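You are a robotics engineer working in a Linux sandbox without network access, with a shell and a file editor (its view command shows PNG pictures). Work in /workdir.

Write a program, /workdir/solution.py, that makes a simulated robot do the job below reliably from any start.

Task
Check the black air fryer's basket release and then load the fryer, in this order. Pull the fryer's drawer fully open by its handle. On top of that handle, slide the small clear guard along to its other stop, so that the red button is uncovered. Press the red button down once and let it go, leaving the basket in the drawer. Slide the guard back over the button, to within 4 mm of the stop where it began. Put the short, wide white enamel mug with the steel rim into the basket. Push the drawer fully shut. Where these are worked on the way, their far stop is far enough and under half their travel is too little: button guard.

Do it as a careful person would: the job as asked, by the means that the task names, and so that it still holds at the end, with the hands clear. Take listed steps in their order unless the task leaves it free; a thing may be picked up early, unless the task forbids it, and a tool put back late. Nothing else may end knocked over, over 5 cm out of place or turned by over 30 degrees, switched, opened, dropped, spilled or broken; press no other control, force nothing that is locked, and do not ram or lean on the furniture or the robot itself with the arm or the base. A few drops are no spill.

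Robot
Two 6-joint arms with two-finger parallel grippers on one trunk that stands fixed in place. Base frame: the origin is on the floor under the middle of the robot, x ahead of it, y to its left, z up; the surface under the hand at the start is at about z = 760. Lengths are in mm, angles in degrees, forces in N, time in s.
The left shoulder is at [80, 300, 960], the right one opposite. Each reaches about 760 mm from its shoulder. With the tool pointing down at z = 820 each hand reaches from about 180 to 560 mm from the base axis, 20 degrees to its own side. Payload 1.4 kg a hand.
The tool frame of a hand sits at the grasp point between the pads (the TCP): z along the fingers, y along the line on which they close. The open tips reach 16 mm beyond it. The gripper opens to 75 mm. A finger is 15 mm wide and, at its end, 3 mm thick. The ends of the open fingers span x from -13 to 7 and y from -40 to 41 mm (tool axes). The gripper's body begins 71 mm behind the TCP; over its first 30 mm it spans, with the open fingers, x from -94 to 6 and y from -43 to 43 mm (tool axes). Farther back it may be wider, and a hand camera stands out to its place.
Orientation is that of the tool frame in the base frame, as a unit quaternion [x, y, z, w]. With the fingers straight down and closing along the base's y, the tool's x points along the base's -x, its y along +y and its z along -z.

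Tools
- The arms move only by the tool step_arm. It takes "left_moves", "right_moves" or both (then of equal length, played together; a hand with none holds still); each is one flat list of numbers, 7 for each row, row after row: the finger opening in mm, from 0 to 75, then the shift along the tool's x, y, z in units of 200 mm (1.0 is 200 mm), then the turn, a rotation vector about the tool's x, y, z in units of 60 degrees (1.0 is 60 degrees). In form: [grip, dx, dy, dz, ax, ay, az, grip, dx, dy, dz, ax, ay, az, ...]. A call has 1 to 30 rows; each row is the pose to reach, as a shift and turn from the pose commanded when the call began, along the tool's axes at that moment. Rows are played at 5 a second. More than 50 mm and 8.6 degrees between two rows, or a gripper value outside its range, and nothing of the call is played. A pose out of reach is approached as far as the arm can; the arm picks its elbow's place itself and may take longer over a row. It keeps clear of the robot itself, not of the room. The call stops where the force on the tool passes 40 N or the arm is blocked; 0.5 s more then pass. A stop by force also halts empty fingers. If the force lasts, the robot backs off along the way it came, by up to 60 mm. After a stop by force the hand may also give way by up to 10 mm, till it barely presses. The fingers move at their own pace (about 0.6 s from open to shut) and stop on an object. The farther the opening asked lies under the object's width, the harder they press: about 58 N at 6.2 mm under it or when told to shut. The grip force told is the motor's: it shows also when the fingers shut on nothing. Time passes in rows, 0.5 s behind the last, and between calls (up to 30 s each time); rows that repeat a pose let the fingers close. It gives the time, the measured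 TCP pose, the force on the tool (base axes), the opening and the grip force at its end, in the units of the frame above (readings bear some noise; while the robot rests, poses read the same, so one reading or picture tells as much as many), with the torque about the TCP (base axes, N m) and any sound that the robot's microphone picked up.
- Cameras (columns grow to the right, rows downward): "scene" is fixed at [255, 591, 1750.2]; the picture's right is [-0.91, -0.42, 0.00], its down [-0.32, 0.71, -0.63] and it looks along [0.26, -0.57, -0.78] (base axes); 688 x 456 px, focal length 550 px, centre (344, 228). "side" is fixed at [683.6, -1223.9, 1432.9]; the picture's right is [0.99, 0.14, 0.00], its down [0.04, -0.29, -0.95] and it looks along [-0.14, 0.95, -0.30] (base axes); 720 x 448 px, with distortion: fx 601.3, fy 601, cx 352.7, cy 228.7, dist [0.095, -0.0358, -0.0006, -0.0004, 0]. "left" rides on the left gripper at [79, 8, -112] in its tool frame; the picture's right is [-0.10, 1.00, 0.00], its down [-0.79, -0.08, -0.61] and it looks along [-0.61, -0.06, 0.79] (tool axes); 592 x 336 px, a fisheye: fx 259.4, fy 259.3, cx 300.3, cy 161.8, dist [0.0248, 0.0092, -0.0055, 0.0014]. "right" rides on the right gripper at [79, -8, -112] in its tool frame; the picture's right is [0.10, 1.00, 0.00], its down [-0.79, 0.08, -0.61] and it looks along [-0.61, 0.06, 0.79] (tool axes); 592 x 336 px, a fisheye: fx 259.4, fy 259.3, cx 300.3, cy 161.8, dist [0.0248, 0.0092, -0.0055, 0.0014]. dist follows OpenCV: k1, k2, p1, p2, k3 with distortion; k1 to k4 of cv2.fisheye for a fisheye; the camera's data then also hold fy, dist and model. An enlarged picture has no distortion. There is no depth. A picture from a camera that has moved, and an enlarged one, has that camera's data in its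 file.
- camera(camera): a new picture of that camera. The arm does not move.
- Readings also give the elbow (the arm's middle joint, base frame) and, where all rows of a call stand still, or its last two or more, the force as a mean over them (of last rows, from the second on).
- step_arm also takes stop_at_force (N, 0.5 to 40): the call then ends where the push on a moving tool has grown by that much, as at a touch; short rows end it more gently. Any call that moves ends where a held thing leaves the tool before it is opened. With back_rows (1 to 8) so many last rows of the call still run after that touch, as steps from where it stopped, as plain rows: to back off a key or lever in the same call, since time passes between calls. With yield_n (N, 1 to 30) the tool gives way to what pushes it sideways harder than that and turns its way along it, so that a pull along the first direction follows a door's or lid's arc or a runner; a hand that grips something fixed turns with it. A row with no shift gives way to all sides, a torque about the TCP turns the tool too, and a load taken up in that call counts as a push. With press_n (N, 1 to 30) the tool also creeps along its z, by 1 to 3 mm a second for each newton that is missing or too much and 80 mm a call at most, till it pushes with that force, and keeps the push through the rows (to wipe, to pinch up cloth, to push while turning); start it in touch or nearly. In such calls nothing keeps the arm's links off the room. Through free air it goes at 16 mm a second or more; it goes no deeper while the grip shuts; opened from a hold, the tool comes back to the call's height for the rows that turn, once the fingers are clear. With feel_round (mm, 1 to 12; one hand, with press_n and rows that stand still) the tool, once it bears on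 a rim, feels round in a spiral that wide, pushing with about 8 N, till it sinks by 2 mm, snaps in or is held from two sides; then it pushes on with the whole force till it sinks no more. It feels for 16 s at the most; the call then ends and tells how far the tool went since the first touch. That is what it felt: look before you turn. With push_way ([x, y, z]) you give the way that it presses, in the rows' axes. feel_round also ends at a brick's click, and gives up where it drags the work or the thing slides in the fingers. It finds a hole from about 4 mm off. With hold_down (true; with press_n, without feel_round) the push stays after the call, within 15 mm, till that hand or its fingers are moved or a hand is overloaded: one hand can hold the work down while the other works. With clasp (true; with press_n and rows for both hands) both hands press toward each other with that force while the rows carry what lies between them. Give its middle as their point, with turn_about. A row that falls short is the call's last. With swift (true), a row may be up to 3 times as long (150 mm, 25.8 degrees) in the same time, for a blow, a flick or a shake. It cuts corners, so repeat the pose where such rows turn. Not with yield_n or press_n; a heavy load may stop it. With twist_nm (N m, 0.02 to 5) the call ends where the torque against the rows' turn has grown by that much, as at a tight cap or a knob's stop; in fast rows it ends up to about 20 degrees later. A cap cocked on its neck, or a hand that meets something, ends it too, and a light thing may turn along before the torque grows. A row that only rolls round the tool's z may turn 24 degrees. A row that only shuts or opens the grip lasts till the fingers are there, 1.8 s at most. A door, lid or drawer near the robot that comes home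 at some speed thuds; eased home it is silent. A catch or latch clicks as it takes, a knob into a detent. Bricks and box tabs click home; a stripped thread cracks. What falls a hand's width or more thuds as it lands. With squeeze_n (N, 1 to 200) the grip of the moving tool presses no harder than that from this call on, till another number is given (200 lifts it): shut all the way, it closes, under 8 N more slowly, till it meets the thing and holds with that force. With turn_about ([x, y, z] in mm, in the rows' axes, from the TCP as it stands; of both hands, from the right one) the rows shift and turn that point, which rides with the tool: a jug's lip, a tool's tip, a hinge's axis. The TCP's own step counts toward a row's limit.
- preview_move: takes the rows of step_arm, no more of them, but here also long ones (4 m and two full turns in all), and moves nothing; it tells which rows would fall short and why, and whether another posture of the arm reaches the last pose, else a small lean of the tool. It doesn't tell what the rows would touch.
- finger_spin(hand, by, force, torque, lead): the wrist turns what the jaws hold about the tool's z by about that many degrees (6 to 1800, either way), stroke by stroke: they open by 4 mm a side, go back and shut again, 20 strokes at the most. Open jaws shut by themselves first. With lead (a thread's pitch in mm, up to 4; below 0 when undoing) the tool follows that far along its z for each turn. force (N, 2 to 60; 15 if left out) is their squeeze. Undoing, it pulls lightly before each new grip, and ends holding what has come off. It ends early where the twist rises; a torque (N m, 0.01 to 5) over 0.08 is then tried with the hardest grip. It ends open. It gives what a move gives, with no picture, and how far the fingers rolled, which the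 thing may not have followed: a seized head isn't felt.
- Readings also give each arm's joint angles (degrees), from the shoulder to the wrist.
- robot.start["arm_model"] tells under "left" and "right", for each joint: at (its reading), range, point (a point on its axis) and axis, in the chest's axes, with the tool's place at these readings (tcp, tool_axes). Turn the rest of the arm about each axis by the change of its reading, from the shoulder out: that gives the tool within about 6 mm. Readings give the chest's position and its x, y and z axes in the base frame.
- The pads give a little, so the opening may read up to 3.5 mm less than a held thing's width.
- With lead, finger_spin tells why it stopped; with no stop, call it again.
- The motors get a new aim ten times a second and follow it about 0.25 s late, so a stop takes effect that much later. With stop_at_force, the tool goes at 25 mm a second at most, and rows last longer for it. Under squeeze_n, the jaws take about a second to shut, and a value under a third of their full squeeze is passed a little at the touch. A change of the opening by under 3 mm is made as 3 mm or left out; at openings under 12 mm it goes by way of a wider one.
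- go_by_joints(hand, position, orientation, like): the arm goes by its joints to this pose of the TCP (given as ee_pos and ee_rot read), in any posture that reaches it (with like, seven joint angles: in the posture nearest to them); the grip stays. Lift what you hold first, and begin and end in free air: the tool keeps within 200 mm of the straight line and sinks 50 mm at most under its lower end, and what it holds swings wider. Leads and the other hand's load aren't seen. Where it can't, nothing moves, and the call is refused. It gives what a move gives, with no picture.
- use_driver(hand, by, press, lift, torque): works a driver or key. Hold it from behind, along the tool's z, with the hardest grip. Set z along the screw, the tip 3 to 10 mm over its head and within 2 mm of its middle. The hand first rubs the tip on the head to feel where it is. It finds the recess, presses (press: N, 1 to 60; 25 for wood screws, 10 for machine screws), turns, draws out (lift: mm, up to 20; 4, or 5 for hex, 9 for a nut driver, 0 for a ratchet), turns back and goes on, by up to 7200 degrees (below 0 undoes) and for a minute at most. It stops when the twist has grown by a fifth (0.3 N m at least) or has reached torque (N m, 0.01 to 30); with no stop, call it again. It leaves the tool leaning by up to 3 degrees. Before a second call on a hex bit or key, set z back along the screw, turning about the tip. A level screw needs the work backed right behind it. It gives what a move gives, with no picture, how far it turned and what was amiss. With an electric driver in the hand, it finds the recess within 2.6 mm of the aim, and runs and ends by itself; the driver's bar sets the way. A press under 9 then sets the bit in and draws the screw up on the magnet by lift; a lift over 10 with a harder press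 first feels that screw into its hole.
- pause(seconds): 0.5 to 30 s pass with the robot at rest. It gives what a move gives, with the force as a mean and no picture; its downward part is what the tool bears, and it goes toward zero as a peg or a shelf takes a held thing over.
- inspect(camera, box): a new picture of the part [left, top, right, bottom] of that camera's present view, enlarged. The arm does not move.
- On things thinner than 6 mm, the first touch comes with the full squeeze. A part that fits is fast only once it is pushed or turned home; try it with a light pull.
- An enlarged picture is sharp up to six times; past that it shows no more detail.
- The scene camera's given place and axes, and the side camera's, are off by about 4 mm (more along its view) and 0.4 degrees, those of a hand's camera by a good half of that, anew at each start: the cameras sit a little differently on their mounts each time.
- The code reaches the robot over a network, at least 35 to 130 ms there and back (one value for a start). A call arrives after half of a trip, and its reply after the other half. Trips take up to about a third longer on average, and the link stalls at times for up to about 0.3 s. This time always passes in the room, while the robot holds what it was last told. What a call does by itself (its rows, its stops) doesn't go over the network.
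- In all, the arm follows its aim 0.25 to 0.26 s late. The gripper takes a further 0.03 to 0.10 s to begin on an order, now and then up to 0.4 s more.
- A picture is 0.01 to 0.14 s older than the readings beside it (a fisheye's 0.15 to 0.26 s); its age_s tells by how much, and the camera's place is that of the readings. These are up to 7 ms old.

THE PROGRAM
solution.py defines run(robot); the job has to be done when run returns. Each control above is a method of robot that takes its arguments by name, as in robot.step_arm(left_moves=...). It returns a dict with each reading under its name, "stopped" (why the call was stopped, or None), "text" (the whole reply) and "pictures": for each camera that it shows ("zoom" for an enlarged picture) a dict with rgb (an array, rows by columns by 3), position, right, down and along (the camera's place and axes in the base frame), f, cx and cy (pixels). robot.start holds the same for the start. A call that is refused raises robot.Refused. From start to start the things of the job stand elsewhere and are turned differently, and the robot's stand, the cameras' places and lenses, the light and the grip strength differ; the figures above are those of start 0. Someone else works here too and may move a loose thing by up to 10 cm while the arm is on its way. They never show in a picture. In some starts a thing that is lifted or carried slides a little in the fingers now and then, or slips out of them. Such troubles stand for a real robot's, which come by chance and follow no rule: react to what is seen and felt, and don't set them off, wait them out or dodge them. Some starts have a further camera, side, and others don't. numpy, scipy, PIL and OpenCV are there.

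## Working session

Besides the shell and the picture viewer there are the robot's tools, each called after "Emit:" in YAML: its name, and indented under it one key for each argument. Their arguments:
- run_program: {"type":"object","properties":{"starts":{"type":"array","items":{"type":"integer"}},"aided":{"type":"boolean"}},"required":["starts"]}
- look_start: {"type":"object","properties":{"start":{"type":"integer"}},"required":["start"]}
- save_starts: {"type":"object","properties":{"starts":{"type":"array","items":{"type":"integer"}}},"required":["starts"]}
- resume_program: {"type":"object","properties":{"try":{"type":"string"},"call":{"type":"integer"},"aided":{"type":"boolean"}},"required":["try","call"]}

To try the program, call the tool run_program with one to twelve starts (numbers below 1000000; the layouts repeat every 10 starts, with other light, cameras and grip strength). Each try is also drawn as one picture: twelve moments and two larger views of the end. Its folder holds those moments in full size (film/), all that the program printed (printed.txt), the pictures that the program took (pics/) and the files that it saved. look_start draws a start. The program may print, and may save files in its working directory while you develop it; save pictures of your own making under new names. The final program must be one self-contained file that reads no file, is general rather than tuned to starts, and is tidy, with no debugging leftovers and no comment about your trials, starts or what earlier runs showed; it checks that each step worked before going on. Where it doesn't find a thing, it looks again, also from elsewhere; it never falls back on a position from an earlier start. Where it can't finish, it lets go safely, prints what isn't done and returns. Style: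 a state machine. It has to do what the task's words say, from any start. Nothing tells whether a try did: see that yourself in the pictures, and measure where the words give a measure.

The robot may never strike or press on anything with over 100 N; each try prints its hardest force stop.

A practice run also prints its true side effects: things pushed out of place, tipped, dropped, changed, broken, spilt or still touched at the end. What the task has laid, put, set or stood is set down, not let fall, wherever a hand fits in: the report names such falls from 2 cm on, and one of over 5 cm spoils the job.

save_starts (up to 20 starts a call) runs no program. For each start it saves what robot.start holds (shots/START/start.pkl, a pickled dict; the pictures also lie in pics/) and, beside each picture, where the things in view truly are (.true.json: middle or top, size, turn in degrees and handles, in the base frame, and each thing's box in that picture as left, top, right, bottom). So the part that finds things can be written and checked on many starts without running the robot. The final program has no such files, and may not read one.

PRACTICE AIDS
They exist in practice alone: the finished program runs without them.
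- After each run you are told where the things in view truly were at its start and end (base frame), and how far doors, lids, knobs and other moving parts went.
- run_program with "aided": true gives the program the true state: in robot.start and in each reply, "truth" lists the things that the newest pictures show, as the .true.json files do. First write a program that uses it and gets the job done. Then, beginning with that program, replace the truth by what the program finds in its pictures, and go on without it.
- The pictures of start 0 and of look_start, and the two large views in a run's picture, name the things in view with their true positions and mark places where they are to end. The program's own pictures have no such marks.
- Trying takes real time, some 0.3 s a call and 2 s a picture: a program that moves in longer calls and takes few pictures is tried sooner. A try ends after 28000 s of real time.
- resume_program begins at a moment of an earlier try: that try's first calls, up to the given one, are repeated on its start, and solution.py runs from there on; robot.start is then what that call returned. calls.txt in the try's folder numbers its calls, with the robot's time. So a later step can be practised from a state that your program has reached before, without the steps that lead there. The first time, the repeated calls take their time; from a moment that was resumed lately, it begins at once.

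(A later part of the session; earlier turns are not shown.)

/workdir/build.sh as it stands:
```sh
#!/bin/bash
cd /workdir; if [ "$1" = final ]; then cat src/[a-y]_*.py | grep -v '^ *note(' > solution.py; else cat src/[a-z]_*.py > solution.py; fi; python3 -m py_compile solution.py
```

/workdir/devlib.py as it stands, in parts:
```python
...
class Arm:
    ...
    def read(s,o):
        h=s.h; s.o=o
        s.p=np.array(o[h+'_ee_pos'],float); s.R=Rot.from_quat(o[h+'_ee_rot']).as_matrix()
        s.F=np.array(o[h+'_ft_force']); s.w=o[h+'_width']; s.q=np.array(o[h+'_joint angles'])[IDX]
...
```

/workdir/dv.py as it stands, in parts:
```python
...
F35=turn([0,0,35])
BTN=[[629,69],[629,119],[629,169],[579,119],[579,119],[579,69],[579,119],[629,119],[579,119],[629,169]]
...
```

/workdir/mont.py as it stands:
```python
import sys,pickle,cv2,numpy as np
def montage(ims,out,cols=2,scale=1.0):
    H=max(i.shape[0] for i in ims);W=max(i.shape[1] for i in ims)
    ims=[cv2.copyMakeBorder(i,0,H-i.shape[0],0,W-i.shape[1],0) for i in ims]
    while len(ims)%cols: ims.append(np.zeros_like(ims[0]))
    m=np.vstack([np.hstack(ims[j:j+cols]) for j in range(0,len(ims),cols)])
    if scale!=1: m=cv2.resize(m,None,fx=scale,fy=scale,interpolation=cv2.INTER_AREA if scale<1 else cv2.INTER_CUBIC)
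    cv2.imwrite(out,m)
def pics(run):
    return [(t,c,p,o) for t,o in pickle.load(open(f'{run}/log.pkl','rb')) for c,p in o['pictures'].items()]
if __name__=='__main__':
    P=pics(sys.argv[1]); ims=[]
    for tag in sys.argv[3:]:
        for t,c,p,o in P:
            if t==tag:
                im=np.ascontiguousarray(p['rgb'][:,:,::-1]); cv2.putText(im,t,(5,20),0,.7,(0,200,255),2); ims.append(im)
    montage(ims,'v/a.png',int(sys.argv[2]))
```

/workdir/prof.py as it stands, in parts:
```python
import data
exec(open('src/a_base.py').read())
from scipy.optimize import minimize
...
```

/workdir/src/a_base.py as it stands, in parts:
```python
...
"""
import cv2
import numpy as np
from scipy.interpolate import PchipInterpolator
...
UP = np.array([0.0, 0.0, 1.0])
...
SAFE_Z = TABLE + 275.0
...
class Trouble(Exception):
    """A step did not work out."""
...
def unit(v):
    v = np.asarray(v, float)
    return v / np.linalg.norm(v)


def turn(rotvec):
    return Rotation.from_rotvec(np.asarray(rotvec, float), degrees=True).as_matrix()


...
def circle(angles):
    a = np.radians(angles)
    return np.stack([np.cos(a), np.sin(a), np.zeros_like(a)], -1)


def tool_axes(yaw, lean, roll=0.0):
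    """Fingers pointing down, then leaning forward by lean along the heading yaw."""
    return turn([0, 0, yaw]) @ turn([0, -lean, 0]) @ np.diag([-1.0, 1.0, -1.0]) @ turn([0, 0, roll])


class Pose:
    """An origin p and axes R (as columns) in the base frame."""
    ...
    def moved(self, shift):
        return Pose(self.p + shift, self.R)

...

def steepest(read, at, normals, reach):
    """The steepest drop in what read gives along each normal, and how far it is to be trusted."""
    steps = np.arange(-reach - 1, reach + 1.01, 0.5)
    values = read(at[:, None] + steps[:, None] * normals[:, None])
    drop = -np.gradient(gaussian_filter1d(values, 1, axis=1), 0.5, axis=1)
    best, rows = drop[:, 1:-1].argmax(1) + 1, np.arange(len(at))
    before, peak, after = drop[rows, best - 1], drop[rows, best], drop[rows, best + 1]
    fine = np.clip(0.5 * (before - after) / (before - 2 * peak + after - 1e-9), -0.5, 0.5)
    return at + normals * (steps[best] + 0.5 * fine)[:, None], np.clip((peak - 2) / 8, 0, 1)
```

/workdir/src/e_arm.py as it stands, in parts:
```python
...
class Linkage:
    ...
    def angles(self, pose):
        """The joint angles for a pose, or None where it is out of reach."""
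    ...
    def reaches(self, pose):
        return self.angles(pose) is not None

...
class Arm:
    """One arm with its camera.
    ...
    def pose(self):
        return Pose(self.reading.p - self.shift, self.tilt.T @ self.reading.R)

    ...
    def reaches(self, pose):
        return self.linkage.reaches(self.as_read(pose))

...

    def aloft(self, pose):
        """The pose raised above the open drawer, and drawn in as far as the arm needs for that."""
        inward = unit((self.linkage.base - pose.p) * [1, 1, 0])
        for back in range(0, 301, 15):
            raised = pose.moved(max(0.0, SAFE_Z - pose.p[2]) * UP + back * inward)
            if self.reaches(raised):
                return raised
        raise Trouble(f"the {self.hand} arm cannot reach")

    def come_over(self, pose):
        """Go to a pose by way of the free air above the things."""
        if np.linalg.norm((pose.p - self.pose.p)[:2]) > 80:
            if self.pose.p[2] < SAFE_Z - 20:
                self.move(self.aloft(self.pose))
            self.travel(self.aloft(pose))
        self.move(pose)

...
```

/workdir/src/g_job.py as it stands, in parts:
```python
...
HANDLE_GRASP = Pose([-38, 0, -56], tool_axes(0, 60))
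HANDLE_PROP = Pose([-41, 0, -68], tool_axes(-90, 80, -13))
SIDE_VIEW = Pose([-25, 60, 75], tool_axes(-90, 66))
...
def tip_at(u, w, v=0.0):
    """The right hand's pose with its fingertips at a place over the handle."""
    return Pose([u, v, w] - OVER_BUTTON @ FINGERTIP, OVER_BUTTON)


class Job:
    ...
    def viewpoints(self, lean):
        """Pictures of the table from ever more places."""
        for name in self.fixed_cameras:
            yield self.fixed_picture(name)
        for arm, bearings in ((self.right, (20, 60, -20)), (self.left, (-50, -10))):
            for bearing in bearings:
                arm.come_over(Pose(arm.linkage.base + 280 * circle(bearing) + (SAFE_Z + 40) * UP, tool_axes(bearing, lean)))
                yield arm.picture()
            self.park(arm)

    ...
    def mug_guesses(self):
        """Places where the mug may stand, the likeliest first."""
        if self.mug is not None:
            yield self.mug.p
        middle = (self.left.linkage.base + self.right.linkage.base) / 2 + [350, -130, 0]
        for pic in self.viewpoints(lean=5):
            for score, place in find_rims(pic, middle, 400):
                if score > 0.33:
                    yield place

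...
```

```bash
cd /workdir && cat src/b_handle.py src/c_find.py src/d_mug.py; cat dv.py show.py t_arm.py
```

```text
# ---------------------------------------------------------------- seeing the handle

def edge(start, end, outward, count, radius=0.0, red=False):
    """Samples on a straight edge that is brighter, or redder, on its inner side.

    A sample holds its place, its direction, the way outward, the radius by
    which the edge is rounded, and the layer in which it shows.
    """
    places = np.linspace(start, end, count)
    rest = np.r_[unit(np.subtract(end, start)), outward, radius, red]
    return np.c_[places, np.tile(rest, (count, 1))]


def handle_edges():
    """The edges of the button, its frame and the chrome strip, in the fryer's axes."""
    edges = [edge([-17.65, -13, -4.2], [-17.65, 13, -4.2], [-1, 0, -0.5], 12, 0.6),
             edge([-24.7, -11, -8.1], [-24.7, 11, -8.1], [1, 0, 1], 12)]
    for s in (-1, 1):
        edges += [edge([-11, 18 * s, -4.2], [2, 18 * s, -4.2], [0, s, 0], 8, 0.6),
                  edge([-25.7, 14.2 * s, -8.9], [-30.6, 14.2 * s, -14.9], [0, s, 0], 5),
                  edge([-31.6, 14.2 * s, -16.5], [-36.5, 14.2 * s, -26.6], [0, s, 0], 5)]
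    return np.vstack(edges)


def button_edges():
    sides = [edge([-4, 9.5 * s, -2], [4, 9.5 * s, -2], [0, s, 0.3], 6, 2.0, red=True) for s in (-1, 1)]
    return np.vstack(sides + [edge([5.6, -7, -2], [5.6, 7, -2], [1, 0, 1], 10, 2.0, red=True)])


def button_side_edges():
    """The button's outline as it shows from the fryer's left."""
    ends = [edge([5.6 * s, -7, -2], [5.6 * s, 9.5, -4], [s, 0, 0], 10, 2.0, red=True) for s in (-1, 1)]
    return np.vstack(ends + [edge([-4, -9.5, -2], [4, -9.5, -2], [0, -1, 1], 8, 2.0, red=True)])


def catch_edges():
    """The edges of the pale plate that holds the basket's rim."""
    sides = [edge([53, 10.5 * s, -11], [61, 10.5 * s, -11], [0, s, 0], 5) for s in (-1, 1)]
    return np.vstack(sides + [edge([63.3, -9, -11], [63.3, 9, -11], [1, 0, 1], 10)])


def edge_layers(pic):
    rgb = cv2.GaussianBlur(pic["rgb"].astype(np.float32), (0, 0), 0.8)
    return rgb.mean(2), 1.5 * np.clip(rgb[..., 0] - rgb[..., 1:].mean(2), 0, 65)


def lay(pic, edges, pose):
    """Where the edge samples show in a picture, and their outward normals there."""
    places = pose.world(edges[:, :3])
    at = project(pic, places)
    along = project(pic, places + edges[:, 3:6] @ pose.R.T) - at
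    outward = project(pic, places + edges[:, 6:9] @ pose.R.T) - at
    normals = along[:, ::-1] * [1, -1] / (np.linalg.norm(along, axis=1, keepdims=True) + 1e-9)
    normals *= np.sign((normals * outward).sum(1, keepdims=True))
    return at + normals * edges[:, 9:10] * scale_at(pic, pose.p), normals


def layered(layers, edges, pixels):
    red = edges[:, 10].reshape((-1,) + (1,) * (pixels.ndim - 2)) > 0
    return np.where(red, sample(layers[1], pixels), sample(layers[0], pixels))


def search_edges(pic, layers, edges, pose, slack):
    """The pose near the given one, up to slack mm across the view, at which most edges show."""
    scale = scale_at(pic, pose.p)
    stride = max(1.0, 0.35 * scale)
    smooth = [cv2.GaussianBlur(layer, (0, 0), stride) for layer in layers]
    steps = np.arange(-slack * scale, slack * scale + 0.1, stride)
    shifts = np.stack(np.meshgrid(steps, steps), -1).reshape(-1, 2)
    view = pose.p - pic["position"]
    best = -np.inf, pose
    for depth in np.arange(0.88, 1.13, 0.03):
        for roll in (-6, -3, 0, 3, 6):
            tried = Pose(pic["position"] + depth * view, turn(roll * unit(view)) @ pose.R)
            at, normals = lay(pic, edges, tried)
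            pixels, across = at[:, None] + shifts, stride * normals[:, None]
            drop = layered(smooth, edges, pixels - across) - layered(smooth, edges, pixels + across)
            scores = np.tanh(drop / 20).sum(0) - 0.3 * abs(roll) - 20 * abs(depth - 1)
            if scores.max() > best[0]:
                way = ray(pic, project(pic, tried.p) + shifts[scores.argmax()])
                best = scores.max(), Pose(pic["position"] + way * depth * np.linalg.norm(view), tried.R)
    return best[1]


def fit_edges(pic, edges, pose, slack=4.0):
    """The pose at which the edges fit the picture, and the share of them that does."""
    layers = edge_layers(pic)
    axes = pose.R
    pose = search_edges(pic, layers, edges, pose, slack)
    for reach in (8, 5, 3):
        found, trust = steepest(lambda pixels: layered(layers, edges, pixels), *lay(pic, edges, pose), reach)

        def misses(x):
            at, normals = lay(pic, edges, pose.nudged(x))
            return trust * ((at - found) * normals).sum(1)

        fit = least_squares(lambda x: np.r_[misses(x), turn_of(axes.T @ pose.nudged(x).R) / 3],
                            np.zeros(6), loss="soft_l1" if reach > 5 else "cauchy")
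        share = np.mean(trust * (np.abs(misses(fit.x)) < 1.5))
        pose = pose.nudged(fit.x)
    return pose, share


def onto_button(pic, pose, within):
    """The pose moved across the view onto the red patch that looks most like the button."""
    scale = scale_at(pic, pose.p)
    middle = pose.world([0, 0, -2.5])
    expected = project(pic, middle)
    spots = [(np.linalg.norm(at - expected) / scale + 8 * abs(np.log(area / (200 * scale ** 2))), at)
             for at, area in red_spots(pic) if 25 < area / scale ** 2 < 700]
    spots = [spot for spot in spots if np.linalg.norm(spot[1] - expected) < within * scale]
    if not spots:
        return None
    way = ray(pic, min(spots, key=lambda spot: spot[0])[1])
    return pose.moved(pic["position"] + way * np.linalg.norm(middle - pic["position"]) - middle)


def guard_sight(pic, handle):
    """Where the guard's rear edge shows near its shut stop, how plainly, and the haze at its open one."""
    light = np.log(cv2.GaussianBlur(pic["rgb"][..., 1:].astype(np.float32).mean(2), (0, 0), 1.0) + 10)

    def along(us):
        places = np.stack(np.broadcast_arrays(us[:, None], np.linspace(-9, 9, 19), 3.5), -1)
        return sample(light, project(pic, handle.world(places)))

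    slid = np.arange(-2.0, 4.6, 0.25)
    steps = np.median(along(10.25 - slid) - along(11.75 - slid), axis=1)
    return slid[steps.argmax()], steps.max(), np.median(along(np.array([-31.0, -30.0, -29.0])))


def button_depth(pic, handle):
    """How far the button is down, from where its red ends on both sides of the fingers."""
    red = redness(pic)
    depths = np.arange(-1.0, 6.1, 0.25)
    far = np.vstack([edge([5.6, 4 * s, -2], [5.6, 9 * s, -2], [1, 0, 1], 6, 2.0, red=True) for s in (-1, 1)])
    scores = []
    for depth in depths:
        at, normals = lay(pic, far, handle.nudged([0, 0, -depth, 0, 0, 0]))
        scores.append(np.sum(np.clip(sample(red, at - 3 * normals), 0, 50) - np.clip(sample(red, at + 3 * normals), 0, 50)))
    return depths[np.argmax(scores)]


def find_fingertip(pic, tip):
    """The pixel at the end of a dark finger near its expected place, or None."""
    scale = scale_at(pic, tip)
    half = int(9 * scale)
    left, top = np.maximum(project(pic, tip).astype(int) - half, 0)
    patch = grey(pic)[top:top + 2 * half, left:left + 2 * half]
    dark, pale = np.percentile(patch, [2, 70])
    _, parts, stats, _ = cv2.connectedComponentsWithStats((patch < (dark + pale) / 2).astype(np.uint8))
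    if pale < 1.8 * dark or len(stats) < 2:
        return None
    rows, columns = np.nonzero(parts == 1 + stats[1:, cv2.CC_STAT_AREA].argmax())
    end = rows < rows.min() + 1.5 * scale
    if rows.min() < 2 or np.ptp(columns[end]) > 6 * scale:
        return None
    return np.array([left + columns[end].mean() + 0.5, top + rows.min()])

# ---------------------------------------------------------------- finding the fryer

def body_points():
    """Points on the fryer's egg-shaped body, in its own axes."""
    profile = PchipInterpolator([-190, -170, -135, -85, -25, 25, 65, 90, 105],
                                [96, 122, 138, 142.7, 141.3, 130.4, 111.5, 79.6, 32.6])
    ring = circle(np.arange(0, 360, 8.0)) * [1, 0.94, 0]
    return np.vstack([[BODY_U, 0, w] + profile(w) * ring for w in np.linspace(-190, 105, 28)])


def find_fryer(pic):
    """The button's pose, from a red patch with the black body behind it, or None."""
    dark = -40 * np.log(grey(pic) + 15)
    body, normals = body_points(), circle(np.arange(0, 360, 5.0))[:, :2]

    def outline(x):
        pixels = project(pic, Pose([x[0], x[1], BUTTON_Z], turn([0, 0, x[2]])).world(body))
        return pixels[(pixels @ normals.T).argmax(0)]

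    def score(x):
        at = outline(x)
        found, trust = steepest(lambda pixels: sample(dark, pixels), at, normals, 4)
        return np.mean(trust * inside(pic, at) * np.exp(-((found - at) ** 2).sum(1) / 8))

    guesses = []
    for pixel, area in red_spots(pic):
        x, y, z = at_height(pic, pixel, BUTTON_Z - 1.5)
        if 250 < x < 900 and abs(y) < 600 and 25 < area / scale_at(pic, [x, y, z]) ** 2 < 800:
            guesses += [np.array([x, y, yaw]) for yaw in np.arange(-80, 81, 2.0)]
    if not guesses:
        return None
    guess = best = max(guesses, key=score)
    for reach in (5, 3):
        at = outline(best)
        found, trust = steepest(lambda pixels: sample(dark, pixels), at, normals, reach)
        trust *= inside(pic, at)
        best = least_squares(lambda x: np.r_[trust * ((outline(x) - found) * normals).sum(1), x[:2] - guess[:2]],
                             best, loss="soft_l1").x
    return Pose([best[0], best[1], BUTTON_Z], turn([0, 0, best[2]])) if score(best) > 0.22 else None

# ---------------------------------------------------------------- finding the mug

def thin_darkness(pic, scale):
    """How much darker each pixel is than both its sides, for lines as thin as the steel rim."""
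    light = np.log(grey(pic, max(0.5, 0.5 * scale)) + 10)
    size = 2 * int(max(2, 3.5 * scale)) + 1
    return cv2.morphologyEx(light, cv2.MORPH_BLACKHAT, cv2.getStructuringElement(cv2.MORPH_ELLIPSE, (size, size)))


def plan_view(pic, image, xs, ys, z):
    """An image of the camera's, laid onto a level plane; rows go with x and columns with y."""
    places = np.stack(np.broadcast_arrays(xs[:, None], ys[None], float(z)), -1)
    pixels = project(pic, places)
    return (sample(image, pixels) * inside(pic, pixels)).astype(np.float32)


def find_rims(pic, middle, half):
    """Places of dark, mug-sized rings on a pale ground within a square, with scores, the best first."""
    cell, margin = 1.5, 60
    xs, ys = (np.arange(m - half - margin, m + half + margin, cell) for m in middle[:2])
    lines = plan_view(pic, thin_darkness(pic, scale_at(pic, [*middle[:2], RIM_Z])), xs, ys, RIM_Z)
    light = plan_view(pic, grey(pic), xs, ys, RIM_Z)
    pale = cv2.blur((light > 0.4 * np.percentile(light, 80)).astype(np.float32), (3, 3))
    lines = np.tanh(lines / 0.15)
    rim = cv2.dilate(lines, np.ones((3, 3)))
    edge = int(margin / cell)

    def ring(image, radius):
        offsets = np.round(circle(np.arange(0, 360, 7.5))[:, :2] * radius / cell).astype(int) + edge
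        return np.array([image[i:i + len(xs) - 2 * edge, j:j + len(ys) - 2 * edge] for i, j in offsets])

    beside = np.maximum(ring(lines, MUG_RADIUS - 10), ring(lines, MUG_RADIUS + 10))
    clean = np.minimum(ring(pale, MUG_RADIUS - 10), ring(pale, MUG_RADIUS + 10))
    scores = cv2.GaussianBlur(((ring(rim, MUG_RADIUS) - beside) * clean).mean(0), (0, 0), 0.8)
    found = []
    for _ in range(3):
        i, j = np.unravel_index(scores.argmax(), scores.shape)
        found.append((float(scores[i, j]), np.array([xs[i + edge], ys[j + edge], RIM_Z])))
        scores[max(0, i - 30):i + 30, max(0, j - 30):j + 30] = -1
    return found


def fit_rim(pic, rim, sway=3.0):
    """The rim's pose near a guess that may lean by sway degrees, and the share of the rim that shows."""
    lines = thin_darkness(pic, scale_at(pic, rim.p))
    light = grey(pic)
    pale = (light > 0.4 * np.percentile(light, 80)).astype(np.float32)
    ring = circle(np.arange(0, 360, 4.0))
    start = rim

    def outline(pose):
        at = project(pic, pose.world(MUG_RADIUS * ring))
        along = np.roll(at, 1, 0) - np.roll(at, -1, 0)
        return at, along[:, ::-1] * [1, -1] / np.linalg.norm(along, axis=1, keepdims=True)

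    for reach in (9, 6, 3.5, 2):
        at, normals = outline(rim)
        steps = np.linspace(-reach, reach, 41) * scale_at(pic, rim.p)
        values = sample(lines, at[:, None] + steps[:, None] * normals[:, None])
        found = at + steps[gaussian_filter1d(values, 2, axis=1).argmax(1), None] * normals
        aside = 4 * scale_at(pic, rim.p) * normals
        trust = np.clip(values.max(1) / 0.3, 0, 1) * inside(pic, found)
        trust *= sample(pale, found + aside) * sample(pale, found - aside)

        def misses(x):
            at, normals = outline(rim.nudged(np.r_[x, 0]))
            return ((at - found) * normals).sum(1) / scale_at(pic, rim.p)

        def cost(x):
            return np.r_[trust * misses(x), 2 * turn_of(start.R.T @ rim.nudged(np.r_[x, 0]).R) / sway, x[:3] / 50]

        x = least_squares(cost, np.zeros(5), loss="cauchy", f_scale=reach / 4).x
        share = np.mean(trust * (np.abs(misses(x)) < 1.0))
        rim = rim.nudged(np.r_[x, 0])
    return rim, share


YAWS = np.arange(0, 360, 5.0)


def handle_scores(pic, rim):
    """For each of YAWS, how plainly the picture shows the mug's handle pointing that way."""
    scale = scale_at(pic, rim)
    light = np.log(grey(pic, max(0.8, 0.4 * scale)) + 10)
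    pale = cv2.erode((light > np.percentile(light, 80) - 1.1).astype(np.float32), np.ones((int(5 * scale) + 1,) * 2))
    r, z = PchipInterpolator(np.linspace(0, 1, 8), [(45, -9), (52, -8), (60, -11), (66, -19), (68, -30), (65, -41),
                                                    (57, -51), (46, -58)])(np.linspace(0, 1, 20)).T
    straps = np.array([np.c_[r, np.full_like(r, v), z] for v in (-5.5, 5.5)])
    scores = []
    for yaw in YAWS:
        places = Pose(rim, turn([0, 0, yaw])).world(straps)
        at = project(pic, places)
        along = np.gradient(at, axis=1)
        normals = along[..., ::-1] * [1, -1] / (np.linalg.norm(along, axis=-1, keepdims=True) + 1e-9)
        values = sample(light, at[..., None, :] + np.arange(-2.5, 2.6, 0.5)[:, None] * scale * normals[..., None, :])
        strength = np.abs(np.diff(values[..., 2:] - values[..., :-2], axis=-1)).max(-1)
        sight = places[..., None, :] - rim + np.arange(0, 160, 4.0)[:, None] * unit(pic["position"] - rim)
        hidden = ((np.hypot(sight[..., 0], sight[..., 1]) < 44) & (sight[..., 2] < 4)).any(-1)
        scores.append(np.sum((np.tanh(strength / 0.03) - 0.45) * ~hidden * sample(pale, at) * inside(pic, at)))
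    return gaussian_filter1d(scores, 1.0, mode="wrap")
import glob,pickle,sys,json,time
for _f in sorted(glob.glob('/workdir/src/[a-y]_*.py')): exec(compile(open(_f).read(),_f,'exec'))
from mont import montage,pics
np.set_printoptions(precision=2,suppress=True,linewidth=200)
F35=turn([0,0,35])
BTN=[[629,69],[629,119],[629,169],[579,119],[579,119],[579,69],[579,119],[629,119],[579,119],[629,169]]
MUGS=[(286,-230,-27),(459,-97,42),(281,-230,-98),(331,-221,35),(354,-318,98),(380,-175,117),(343,-131,21),(409,-181,-108),(243,-164,146),(392,-163,-159)]
def mugtrue(i):
    x,y,a=MUGS[i%10]; a=np.radians(a); return np.array([x-14.5*np.cos(a),y-14.5*np.sin(a)])
def starts():
    for i in sorted(int(d.split('/')[-1]) for d in glob.glob('/workdir/shots/*')):
        yield i,pickle.load(open(f'/workdir/shots/{i}/start.pkl','rb'))
def bgr(p): return np.ascontiguousarray(p['rgb'][:,:,::-1]).copy()
def dots(im,px,c=(0,255,0),r=1):
    for q in np.atleast_2d(px):
        if np.all(np.abs(q)<1e4): cv2.circle(im,(int(q[0]),int(q[1])),r,c,-1)
    return im
def label(im,t): cv2.putText(im,str(t),(5,20),0,.6,(0,200,255),2); return im
def log(run): return [o for t,o in pickle.load(open(glob.glob(f'/workdir/runs/{run}*')[0]+'/log.pkl','rb'))]
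def pic_of(L,k): return list(L[k]['pictures'].values())[0]
def reading(L,k,h):
    while h+'_ee_pos' not in L[k]: k-=1
    return Pose(L[k][h+'_ee_pos'],Rotation.from_quat(L[k][h+'_ee_rot']).as_matrix())
def rectify(p,o,a,b,ra,rb,s,grid=10,gain=1):
    A,B=np.meshgrid(np.arange(ra[0],ra[1],1/s),np.arange(rb[1],rb[0],-1/s))
    uv=project(p,o+A[...,None]*a+B[...,None]*b).astype(np.float32)-.5
    im=cv2.remap(bgr(p),uv[...,0],uv[...,1],cv2.INTER_CUBIC); im=(255*(im/255.)**(1/gain)).astype(np.uint8)
    for x in range(int(np.ceil(ra[0]/grid))*grid,int(ra[1]),grid):
        px=int((x-ra[0])*s); im[:,px]=im[:,px]*.6+np.array([0,100,0]); cv2.putText(im,str(x),(px+1,10),0,.35,(0,255,255),1)
    for y in range(int(np.ceil(rb[0]/grid))*grid,int(rb[1]),grid):
        py=min(int((rb[1]-y)*s),im.shape[0]-1); im[py]=im[py]*.6+np.array([0,100,0]); cv2.putText(im,str(y),(1,py-1),0,.35,(0,255,255),1)
    return im
from dv import *
run=sys.argv[1]; run=glob.glob(f'runs/{run}*')[0]
L=pickle.load(open(run+'/log.pkl','rb'))
if len(sys.argv)==2:
    print(' '.join(f"{t}:{o['args'].get('camera','')[:2]}/{o['stack'][1]}" for t,o in L[1:] if o.get('pictures')))
else:
    ims=[label(bgr(list(L[int(k)][1]['pictures'].values())[0]),k) for k in sys.argv[4:]]
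    montage(ims,'v/a.png',int(sys.argv[2]),float(sys.argv[3]))
from dv import *
class R: pass
r=R(); r.start=pickle.load(open('shots/0/start.pkl','rb'))
A=Arm(r,'right'); L=Arm(r,'left')
t0=time.time()
for lay_ in (0,1,2,3,5):
    B=Pose(np.r_[BTN[lay_],955],F35); O=B.moved(-235*F35[:,0])
    print(lay_)
    for name,arm,P in (('look',A,Pose(B.world([-80,0,35]),F35@tool_axes(0,32))),('look2',A,Pose(B.world([-110,0,20]),F35@tool_axes(0,40))),('grasp',A,Pose(B.world([-40,0,-58]),F35@tool_axes(0,60))),('open',A,Pose(O.world([-90,0,-58]),F35@tool_axes(0,60))),
       ('guard',A,Pose(O.world([0,0,15]),F35@tool_axes(0,30))),('lgrip',L,Pose(O.world([-44,5,-75]),F35@tool_axes(-85,78,0))),('lpre',L,Pose(O.world([-44,65,-65]),F35@tool_axes(-85,78,0))),('llook',L,Pose(O.world([-20,60,40]),F35@tool_axes(-85,35,0)))):
        print('   ',name,arm.linkage.angles(P))
print(time.time()-t0)
for rr in ('006_start2','006_start5'):
    Lg=dict(pickle.load(open(f'runs/{rr}/log.pkl','rb'))[:7]); 
    for h,t in (('right','tipsz'),('left','ltipsz')):
        r.start=Lg['start']; r.inspect=lambda **k:Lg[t]; a=Arm(r,h); a.calibrate(); print(a.lens_error, a.lens['position']+a.lens_error)
```

View /workdir/start0/pics/000_scene.png

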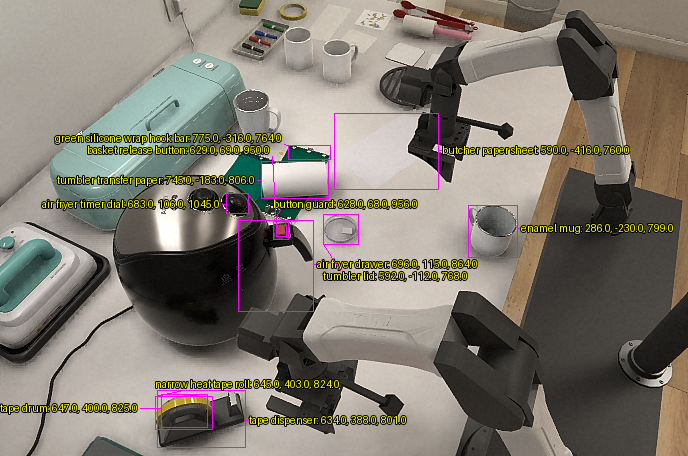

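```bash
cd /workdir && python3 - <<'E'
import re
s=open('src/e_arm.py').read()
old=s[s.index('    def aloft(self, pose):'):s.index('    def come_over')]
new='''    def aloft(self, pose):
        """The pose raised above the open drawer, and drawn in or leaning as far as the arm needs for that."""
        inward = unit((self.linkage.base - pose.p) * [1, 1, 0])
        forward = np.cross(UP, inward)
        for back, lean in sorted(product(range(0, 301, 20), range(0, 41, 5)), key=lambda way: way[0] + 4 * way[1]):
            raised = Pose(pose.p + max(0.0, SAFE_Z - pose.p[2]) * UP + back * inward, turn(lean * forward) @ pose.R)
            if self.reaches(raised):
                return raised
        raise Trouble(f"the {self.hand} arm cannot reach")

'''
s=s.replace(old,new)
open('src/e_arm.py','w').write(s)
s=open('src/a_base.py').read()
s=s.replace('import cv2\n','from itertools import product\n\nimport cv2\n',1).replace('\n\n\n\ndef steepest','\n\n\ndef steepest')
open('src/a_base.py','w').write(s)
E
cat > t_reach.py <<'E'
from dv import *
class R: pass
r=R(); r.start=pickle.load(open('shots/0/start.pkl','rb'))
A=Arm(r,'right'); L=Arm(r,'left')
print(A.linkage.low,A.linkage.high)
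def ok(a,p): 
    x=a.linkage.angles(p); return 'NO' if x is None else np.round(x).astype(int).tolist()
t=time.time(); p=A.aloft(A.pose); print(p.p,p.R[:,2],time.time()-t)
for z in (1000,1035,1075):
  for lean in (5,10,20,30,35,45):
    print(z,lean,[rad for rad in range(160,600,20) if A.reaches(Pose(A.linkage.base+rad*circle(0)+z*UP,tool_axes(0,lean)))])
for lay_ in (0,1,2,3,5):
    B=Pose(np.r_[BTN[lay_],955],F35); O=B.moved(-235*F35[:,0])
    print(lay_)
    for name,arm,P in (('grasp',A,B@HANDLE_GRASP),('open',A,O@HANDLE_GRASP),('guard',A,O@tip_at(-25,40)),('away',A,O@tip_at(-12,60,-130)),('side',L,O@SIDE_VIEW),('prop',L,O@HANDLE_PROP),('pre',L,O@HANDLE_PROP.moved([0,70,10]))):
        print('   ',name,P.p,ok(arm,P))
E
python3 t_reach.py
```

```text
[-144.  -84.   27.  -84.    6. -114.] [169. 114. 171.  84. 174. 114.]
[ 397.9 -300.  1035. ] [ 0.18  0.01 -0.98] 0.01264500617980957
1000 5 [160, 180, 200, 220, 240, 260, 280, 300, 320, 340, 360]
1000 10 [160, 180, 200, 220, 240, 260, 280, 300, 320, 340, 360, 380, 400, 420]
1000 20 [160, 180, 200, 220, 240, 260, 280, 300, 320, 340, 360, 380, 400, 420, 440, 460, 480]
1000 30 [160, 180, 200, 220, 240, 260, 280, 300, 320, 340, 360, 380, 400, 420, 440, 460, 480, 500, 520]
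1000 35 [160, 180, 200, 220, 240, 260, 280, 300, 320, 340, 360, 380, 400, 420, 440, 460, 480, 500, 520, 540, 560]
1000 45 [160, 180, 200, 220, 240, 260, 280, 300, 320, 340, 360, 380, 400, 420, 440, 460, 480, 500, 520, 540, 560, 580]
1035 5 [220, 240, 260]
1035 10 [160, 180, 200, 220, 240, 260, 280, 300, 320, 340, 360]
1035 20 [160, 180, 200, 220, 240, 260, 280, 300, 320, 340, 360, 380, 400, 420, 440]
1035 30 [160, 180, 200, 220, 240, 260, 280, 300, 320, 340, 360, 380, 400, 420, 440, 460, 480, 500]
1035 35 [160, 180, 200, 220, 240, 260, 280, 300, 320, 340, 360, 380, 400, 420, 440, 460, 480, 500, 520, 540]
1035 45 [160, 180, 200, 220, 240, 260, 280, 300, 320, 340, 360, 380, 400, 420, 440, 460, 480, 500, 520, 540, 560, 580]
1075 5 []
1075 10 []
1075 20 [180, 200, 220, 240, 260, 280, 300, 320, 340, 360, 380]
1075 30 [160, 180, 200, 220, 240, 260, 280, 300, 320, 340, 360, 380, 400, 420, 440, 460, 480]
1075 35 [160, 180, 200, 220, 240, 260, 280, 300, 320, 340, 360, 380, 400, 420, 440, 460, 480, 500]
1075 45 [160, 180, 200, 220, 240, 260, 280, 300, 320, 340, 360, 380, 400, 420, 440, 460, 480, 500, 520, 540, 560]
0
    grasp [597.87  47.2  899.  ] [32, 48, 75, -2, 88, -1]
    open [405.37 -87.59 899.  ] [30, 2, 143, -25, 86, -2]
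    guard [ 413.01  -82.23 1011.36] [31, 14, 85, 52, 88, -3]
    away [ 498.23 -181.27 1031.36] [13, 25, 64, 63, 79, -19]
    side [ 381.61  -30.98 1030.  ] [42, -1, 117, -2, 78, -5]
    prop [402.91 -89.31 887.  ] [44, 32, 130, -61, 79, 11]
    pre [362.76 -31.97 897.  ] [42, 20, 147, -67, 77, 11]
1
    grasp [597.87  97.2  899.  ] [37, 55, 61, 4, 92, 1]
    open [405.37 -37.59 899.  ] [38, 8, 136, -24, 93, 2]
    guard [ 413.01  -32.23 1011.36] [37, 20, 76, 54, 91, 2]
    away [ 498.23 -131.27 1031.36] [20, 29, 58, 63, 82, -13]
    side [ 381.61   19.02 1030.  ] [35, -8, 123, 0, 72, -8]
    prop [402.91 -39.31 887.  ] [38, 27, 138, -65, 73, 10]
    pre [362.76  18.03 897.  ] [34, 16, 154, -70, 69, 9]
2
    grasp [597.87 147.2  899.  ] [41, 66, 39, 15, 95, 3]
    open [405.37  12.41 899.  ] [45, 14, 128, -22, 98, 5]
    guard [ 413.01   17.77 1011.36] [43, 29, 64, 58, 94, 7]
    away [ 498.23  -81.27 1031.36] [26, 35, 49, 66, 85, -8]
    side [ 381.61   69.02 1030.  ] [26, -13, 128, 3, 64, -13]
    prop [402.91  10.69 887.  ] [31, 24, 145, -68, 66, 9]
    pre [362.76  68.03 897.  ] [24, 13, 160, -71, 59, 7]
3
    grasp [547.87  97.2  899.  ] [40, 45, 79, -4, 94, 3]
    open [355.37 -37.59 899.  ] [45, 0, 145, -25, 98, 5]
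    guard [ 363.01  -32.23 1011.36] [42, 11, 87, 52, 94, 6]
    away [ 448.23 -131.27 1031.36] [22, 17, 76, 58, 84, -11]
    side [ 331.61   19.02 1030.  ] [41, -17, 131, 1, 77, -6]
    prop [352.91 -39.31 887.  ] [44, 23, 148, -70, 79, 11]
    pre [312.76  18.03 897.  ] [41, 11, 163, -74, 76, 10]
5
    grasp [547.87  47.2  899.  ] [36, 39, 91, -9, 90, 0]
    open [355.37 -87.59 899.  ] [36, -7, 152, -25, 91, 1]
    guard [ 363.01  -82.23 1011.36] [36, 4, 95, 50, 90, 1]
    away [ 448.23 -181.27 1031.36] [15, 13, 80, 58, 80, -18]
    side [ 331.61  -30.98 1030.  ] [49, -9, 124, -2, 84, -3]
    prop [352.91 -89.31 887.  ] [50, 27, 139, -66, 85, 12]
    pre [312.76 -31.97 897.  ] [49, 16, 155, -71, 84, 12]
```

```bash
cd /workdir && sed -i 's/Pose(arm.linkage.base + 280 \* circle(bearing) + (SAFE_Z + 40) \* UP/Pose(arm.linkage.base + 220 * circle(bearing) + SAFE_Z * UP/; s/self.viewpoints(lean=5)/self.viewpoints(lean=10)/' src/g_job.py && ./build.sh && grep -n "220 \*" solution.py
```

```text
877:                arm.come_over(Pose(arm.linkage.base + 220 * circle(bearing) + SAFE_Z * UP, tool_axes(bearing, lean)))
```

Emit:
run_program:
  starts: [6]
  aided: true

```text
start 6: the program ran to its end; ended at 783 s after 433 calls; force stops 0; side effects: fryer drawer is still touched; picture: runs/012_start6/film.png
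truly, at the start (base frame, mm): air fryer drawer middle [646.0, 165.0, 864.0], slid to 0.0 (shut 0.0, open 235.0); button guard middle [578.0, 118.0, 956.0], slid to 0.0 (shut 0.0, open 22.0); basket release button middle [579.0, 119.0, 950.0], slid to -0.0 (shut 0.0, open 5.0); enamel mug middle [343.0, -131.0, 799.0], turned 21.0 degrees; butcher paper sheet middle [540.0, -366.0, 760.0], its own corners [[522.0, -217.0, 760.0], [420.0, -456.0, 761.0], [559.0, -515.0, 761.0], [660.0, -276.0, 760.0]], 100% lying open; tape dispenser middle [584.0, 438.0, 801.0], turned 43.0 degrees; tape drum middle [597.0, 450.0, 825.0], turned to -0.0 degrees (shut 0.0, open 360.0); narrow heat tape roll middle [595.0, 453.0, 824.0], turned 43.0 degrees; tumbler lid middle [542.0, -62.0, 768.0], turned -70.0 degrees; seam tape middle [675.0, -185.0, 806.0], turned -55.0 degrees; air fryer timer dial middle [633.0, 156.0, 1045.0], turned to 0.0 degrees (shut 0.0, open 300.0); fryer basket middle [710.0, 210.0, 866.0], turned -145.0 degrees; steel tumbler middle [689.0, -131.0, 802.0], turned -63.0 degrees; air fryer middle [713.0, 212.0, 912.0], turned -145.0 degrees; tumbler transfer paper middle [695.0, -133.0, 806.0], its own corners [[634.0, -183.0, 838.0], [650.0, -201.0, 806.0], [781.0, -128.0, 812.0], [763.0, -106.0, 839.0]], 30% lying open; air fryer temperature dial middle [677.0, 185.0, 1066.0], turned to 0.0 degrees (shut 0.0, open 240.0)
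truly, at the end (base frame, mm): air fryer drawer middle [466.0, -3.0, 854.0], slid to 234.9 (shut 0.0, open 235.0); button guard middle [385.0, -76.0, 941.0], slid to 22.0 (shut 0.0, open 22.0); basket release button middle [402.0, -60.0, 936.0], slid to -0.0 (shut 0.0, open 5.0); enamel mug middle [343.0, -131.0, 799.0], turned 21.0 degrees; air fryer basket top [524.0, 51.0, 800.0], turned -138.0 degrees; basket catch middle [439.0, -27.0, 929.0], slid to -0.0 (shut 0.0, open 12.0); fryer basket middle [522.0, 49.0, 859.0], turned -138.0 degrees; tumbler lid middle [542.0, -62.0, 768.0], turned -70.0 degrees; air fryer timer dial middle [622.0, 139.0, 1043.0], turned to 0.0 degrees (shut 0.0, open 300.0); steel tumbler middle [689.0, -131.0, 802.0], turned -63.0 degrees; seam tape middle [675.0, -185.0, 806.0], turned -55.0 degrees; tumbler transfer paper middle [695.0, -133.0, 806.0], its own corners [[634.0, -183.0, 838.0], [650.0, -201.0, 806.0], [781.0, -128.0, 812.0], [763.0, -106.0, 839.0]], 30% lying open; green silicone wrap hasp middle [707.0, -40.0, 774.0], turned to 128.0 degrees (shut 0.0, open -80.0); green silicone wrap latch bar middle [707.0, -39.0, 764.0], turned 95.0 degrees; butcher paper sheet middle [540.0, -366.0, 760.0], its own corners [[522.0, -217.0, 760.0], [420.0, -456.0, 761.0], [559.0, -515.0, 761.0], [660.0, -276.0, 760.0]], 100% lying open; air fryer temperature dial middle [661.0, 173.0, 1067.0], turned to 0.0 degrees (shut 0.0, open 240.0)
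truly, parts that move: air fryer drawer slides from 0 (shut) to 235 (open) mm: 0 at the start, 0 to 235 on the way, 234.9 at the end; button guard slides from 0 (shut) to 22 (open) mm: 0 at the start, 0 to 22 on the way, 22 at the end; basket release button slides from 0 (shut) to 5 (open) mm: -0 at the start, -0 to 5 on the way, -0 at the end; tape drum turns from 0 (shut) to 360 (open) degrees: -0 at the start, -0 to -0 on the way, -0 at the end; air fryer timer dial turns from 0 (shut) to 300 (open) degrees: 0 at the start, 0 to 0 on the way, 0 at the end; air fryer temperature dial turns from 0 (shut) to 240 (open) degrees: 0 at the start, 0 to 0 on the way, 0 at the end; green silicone wrap hasp turns from 0 (shut) to -80 (open) degrees: 128 at the start, 128 to 128 on the way, 128 at the end; basket catch slides from 0 (shut) to 12 (open) mm: -0 at the start, -0 to 12.5 on the way, -0 at the end
```

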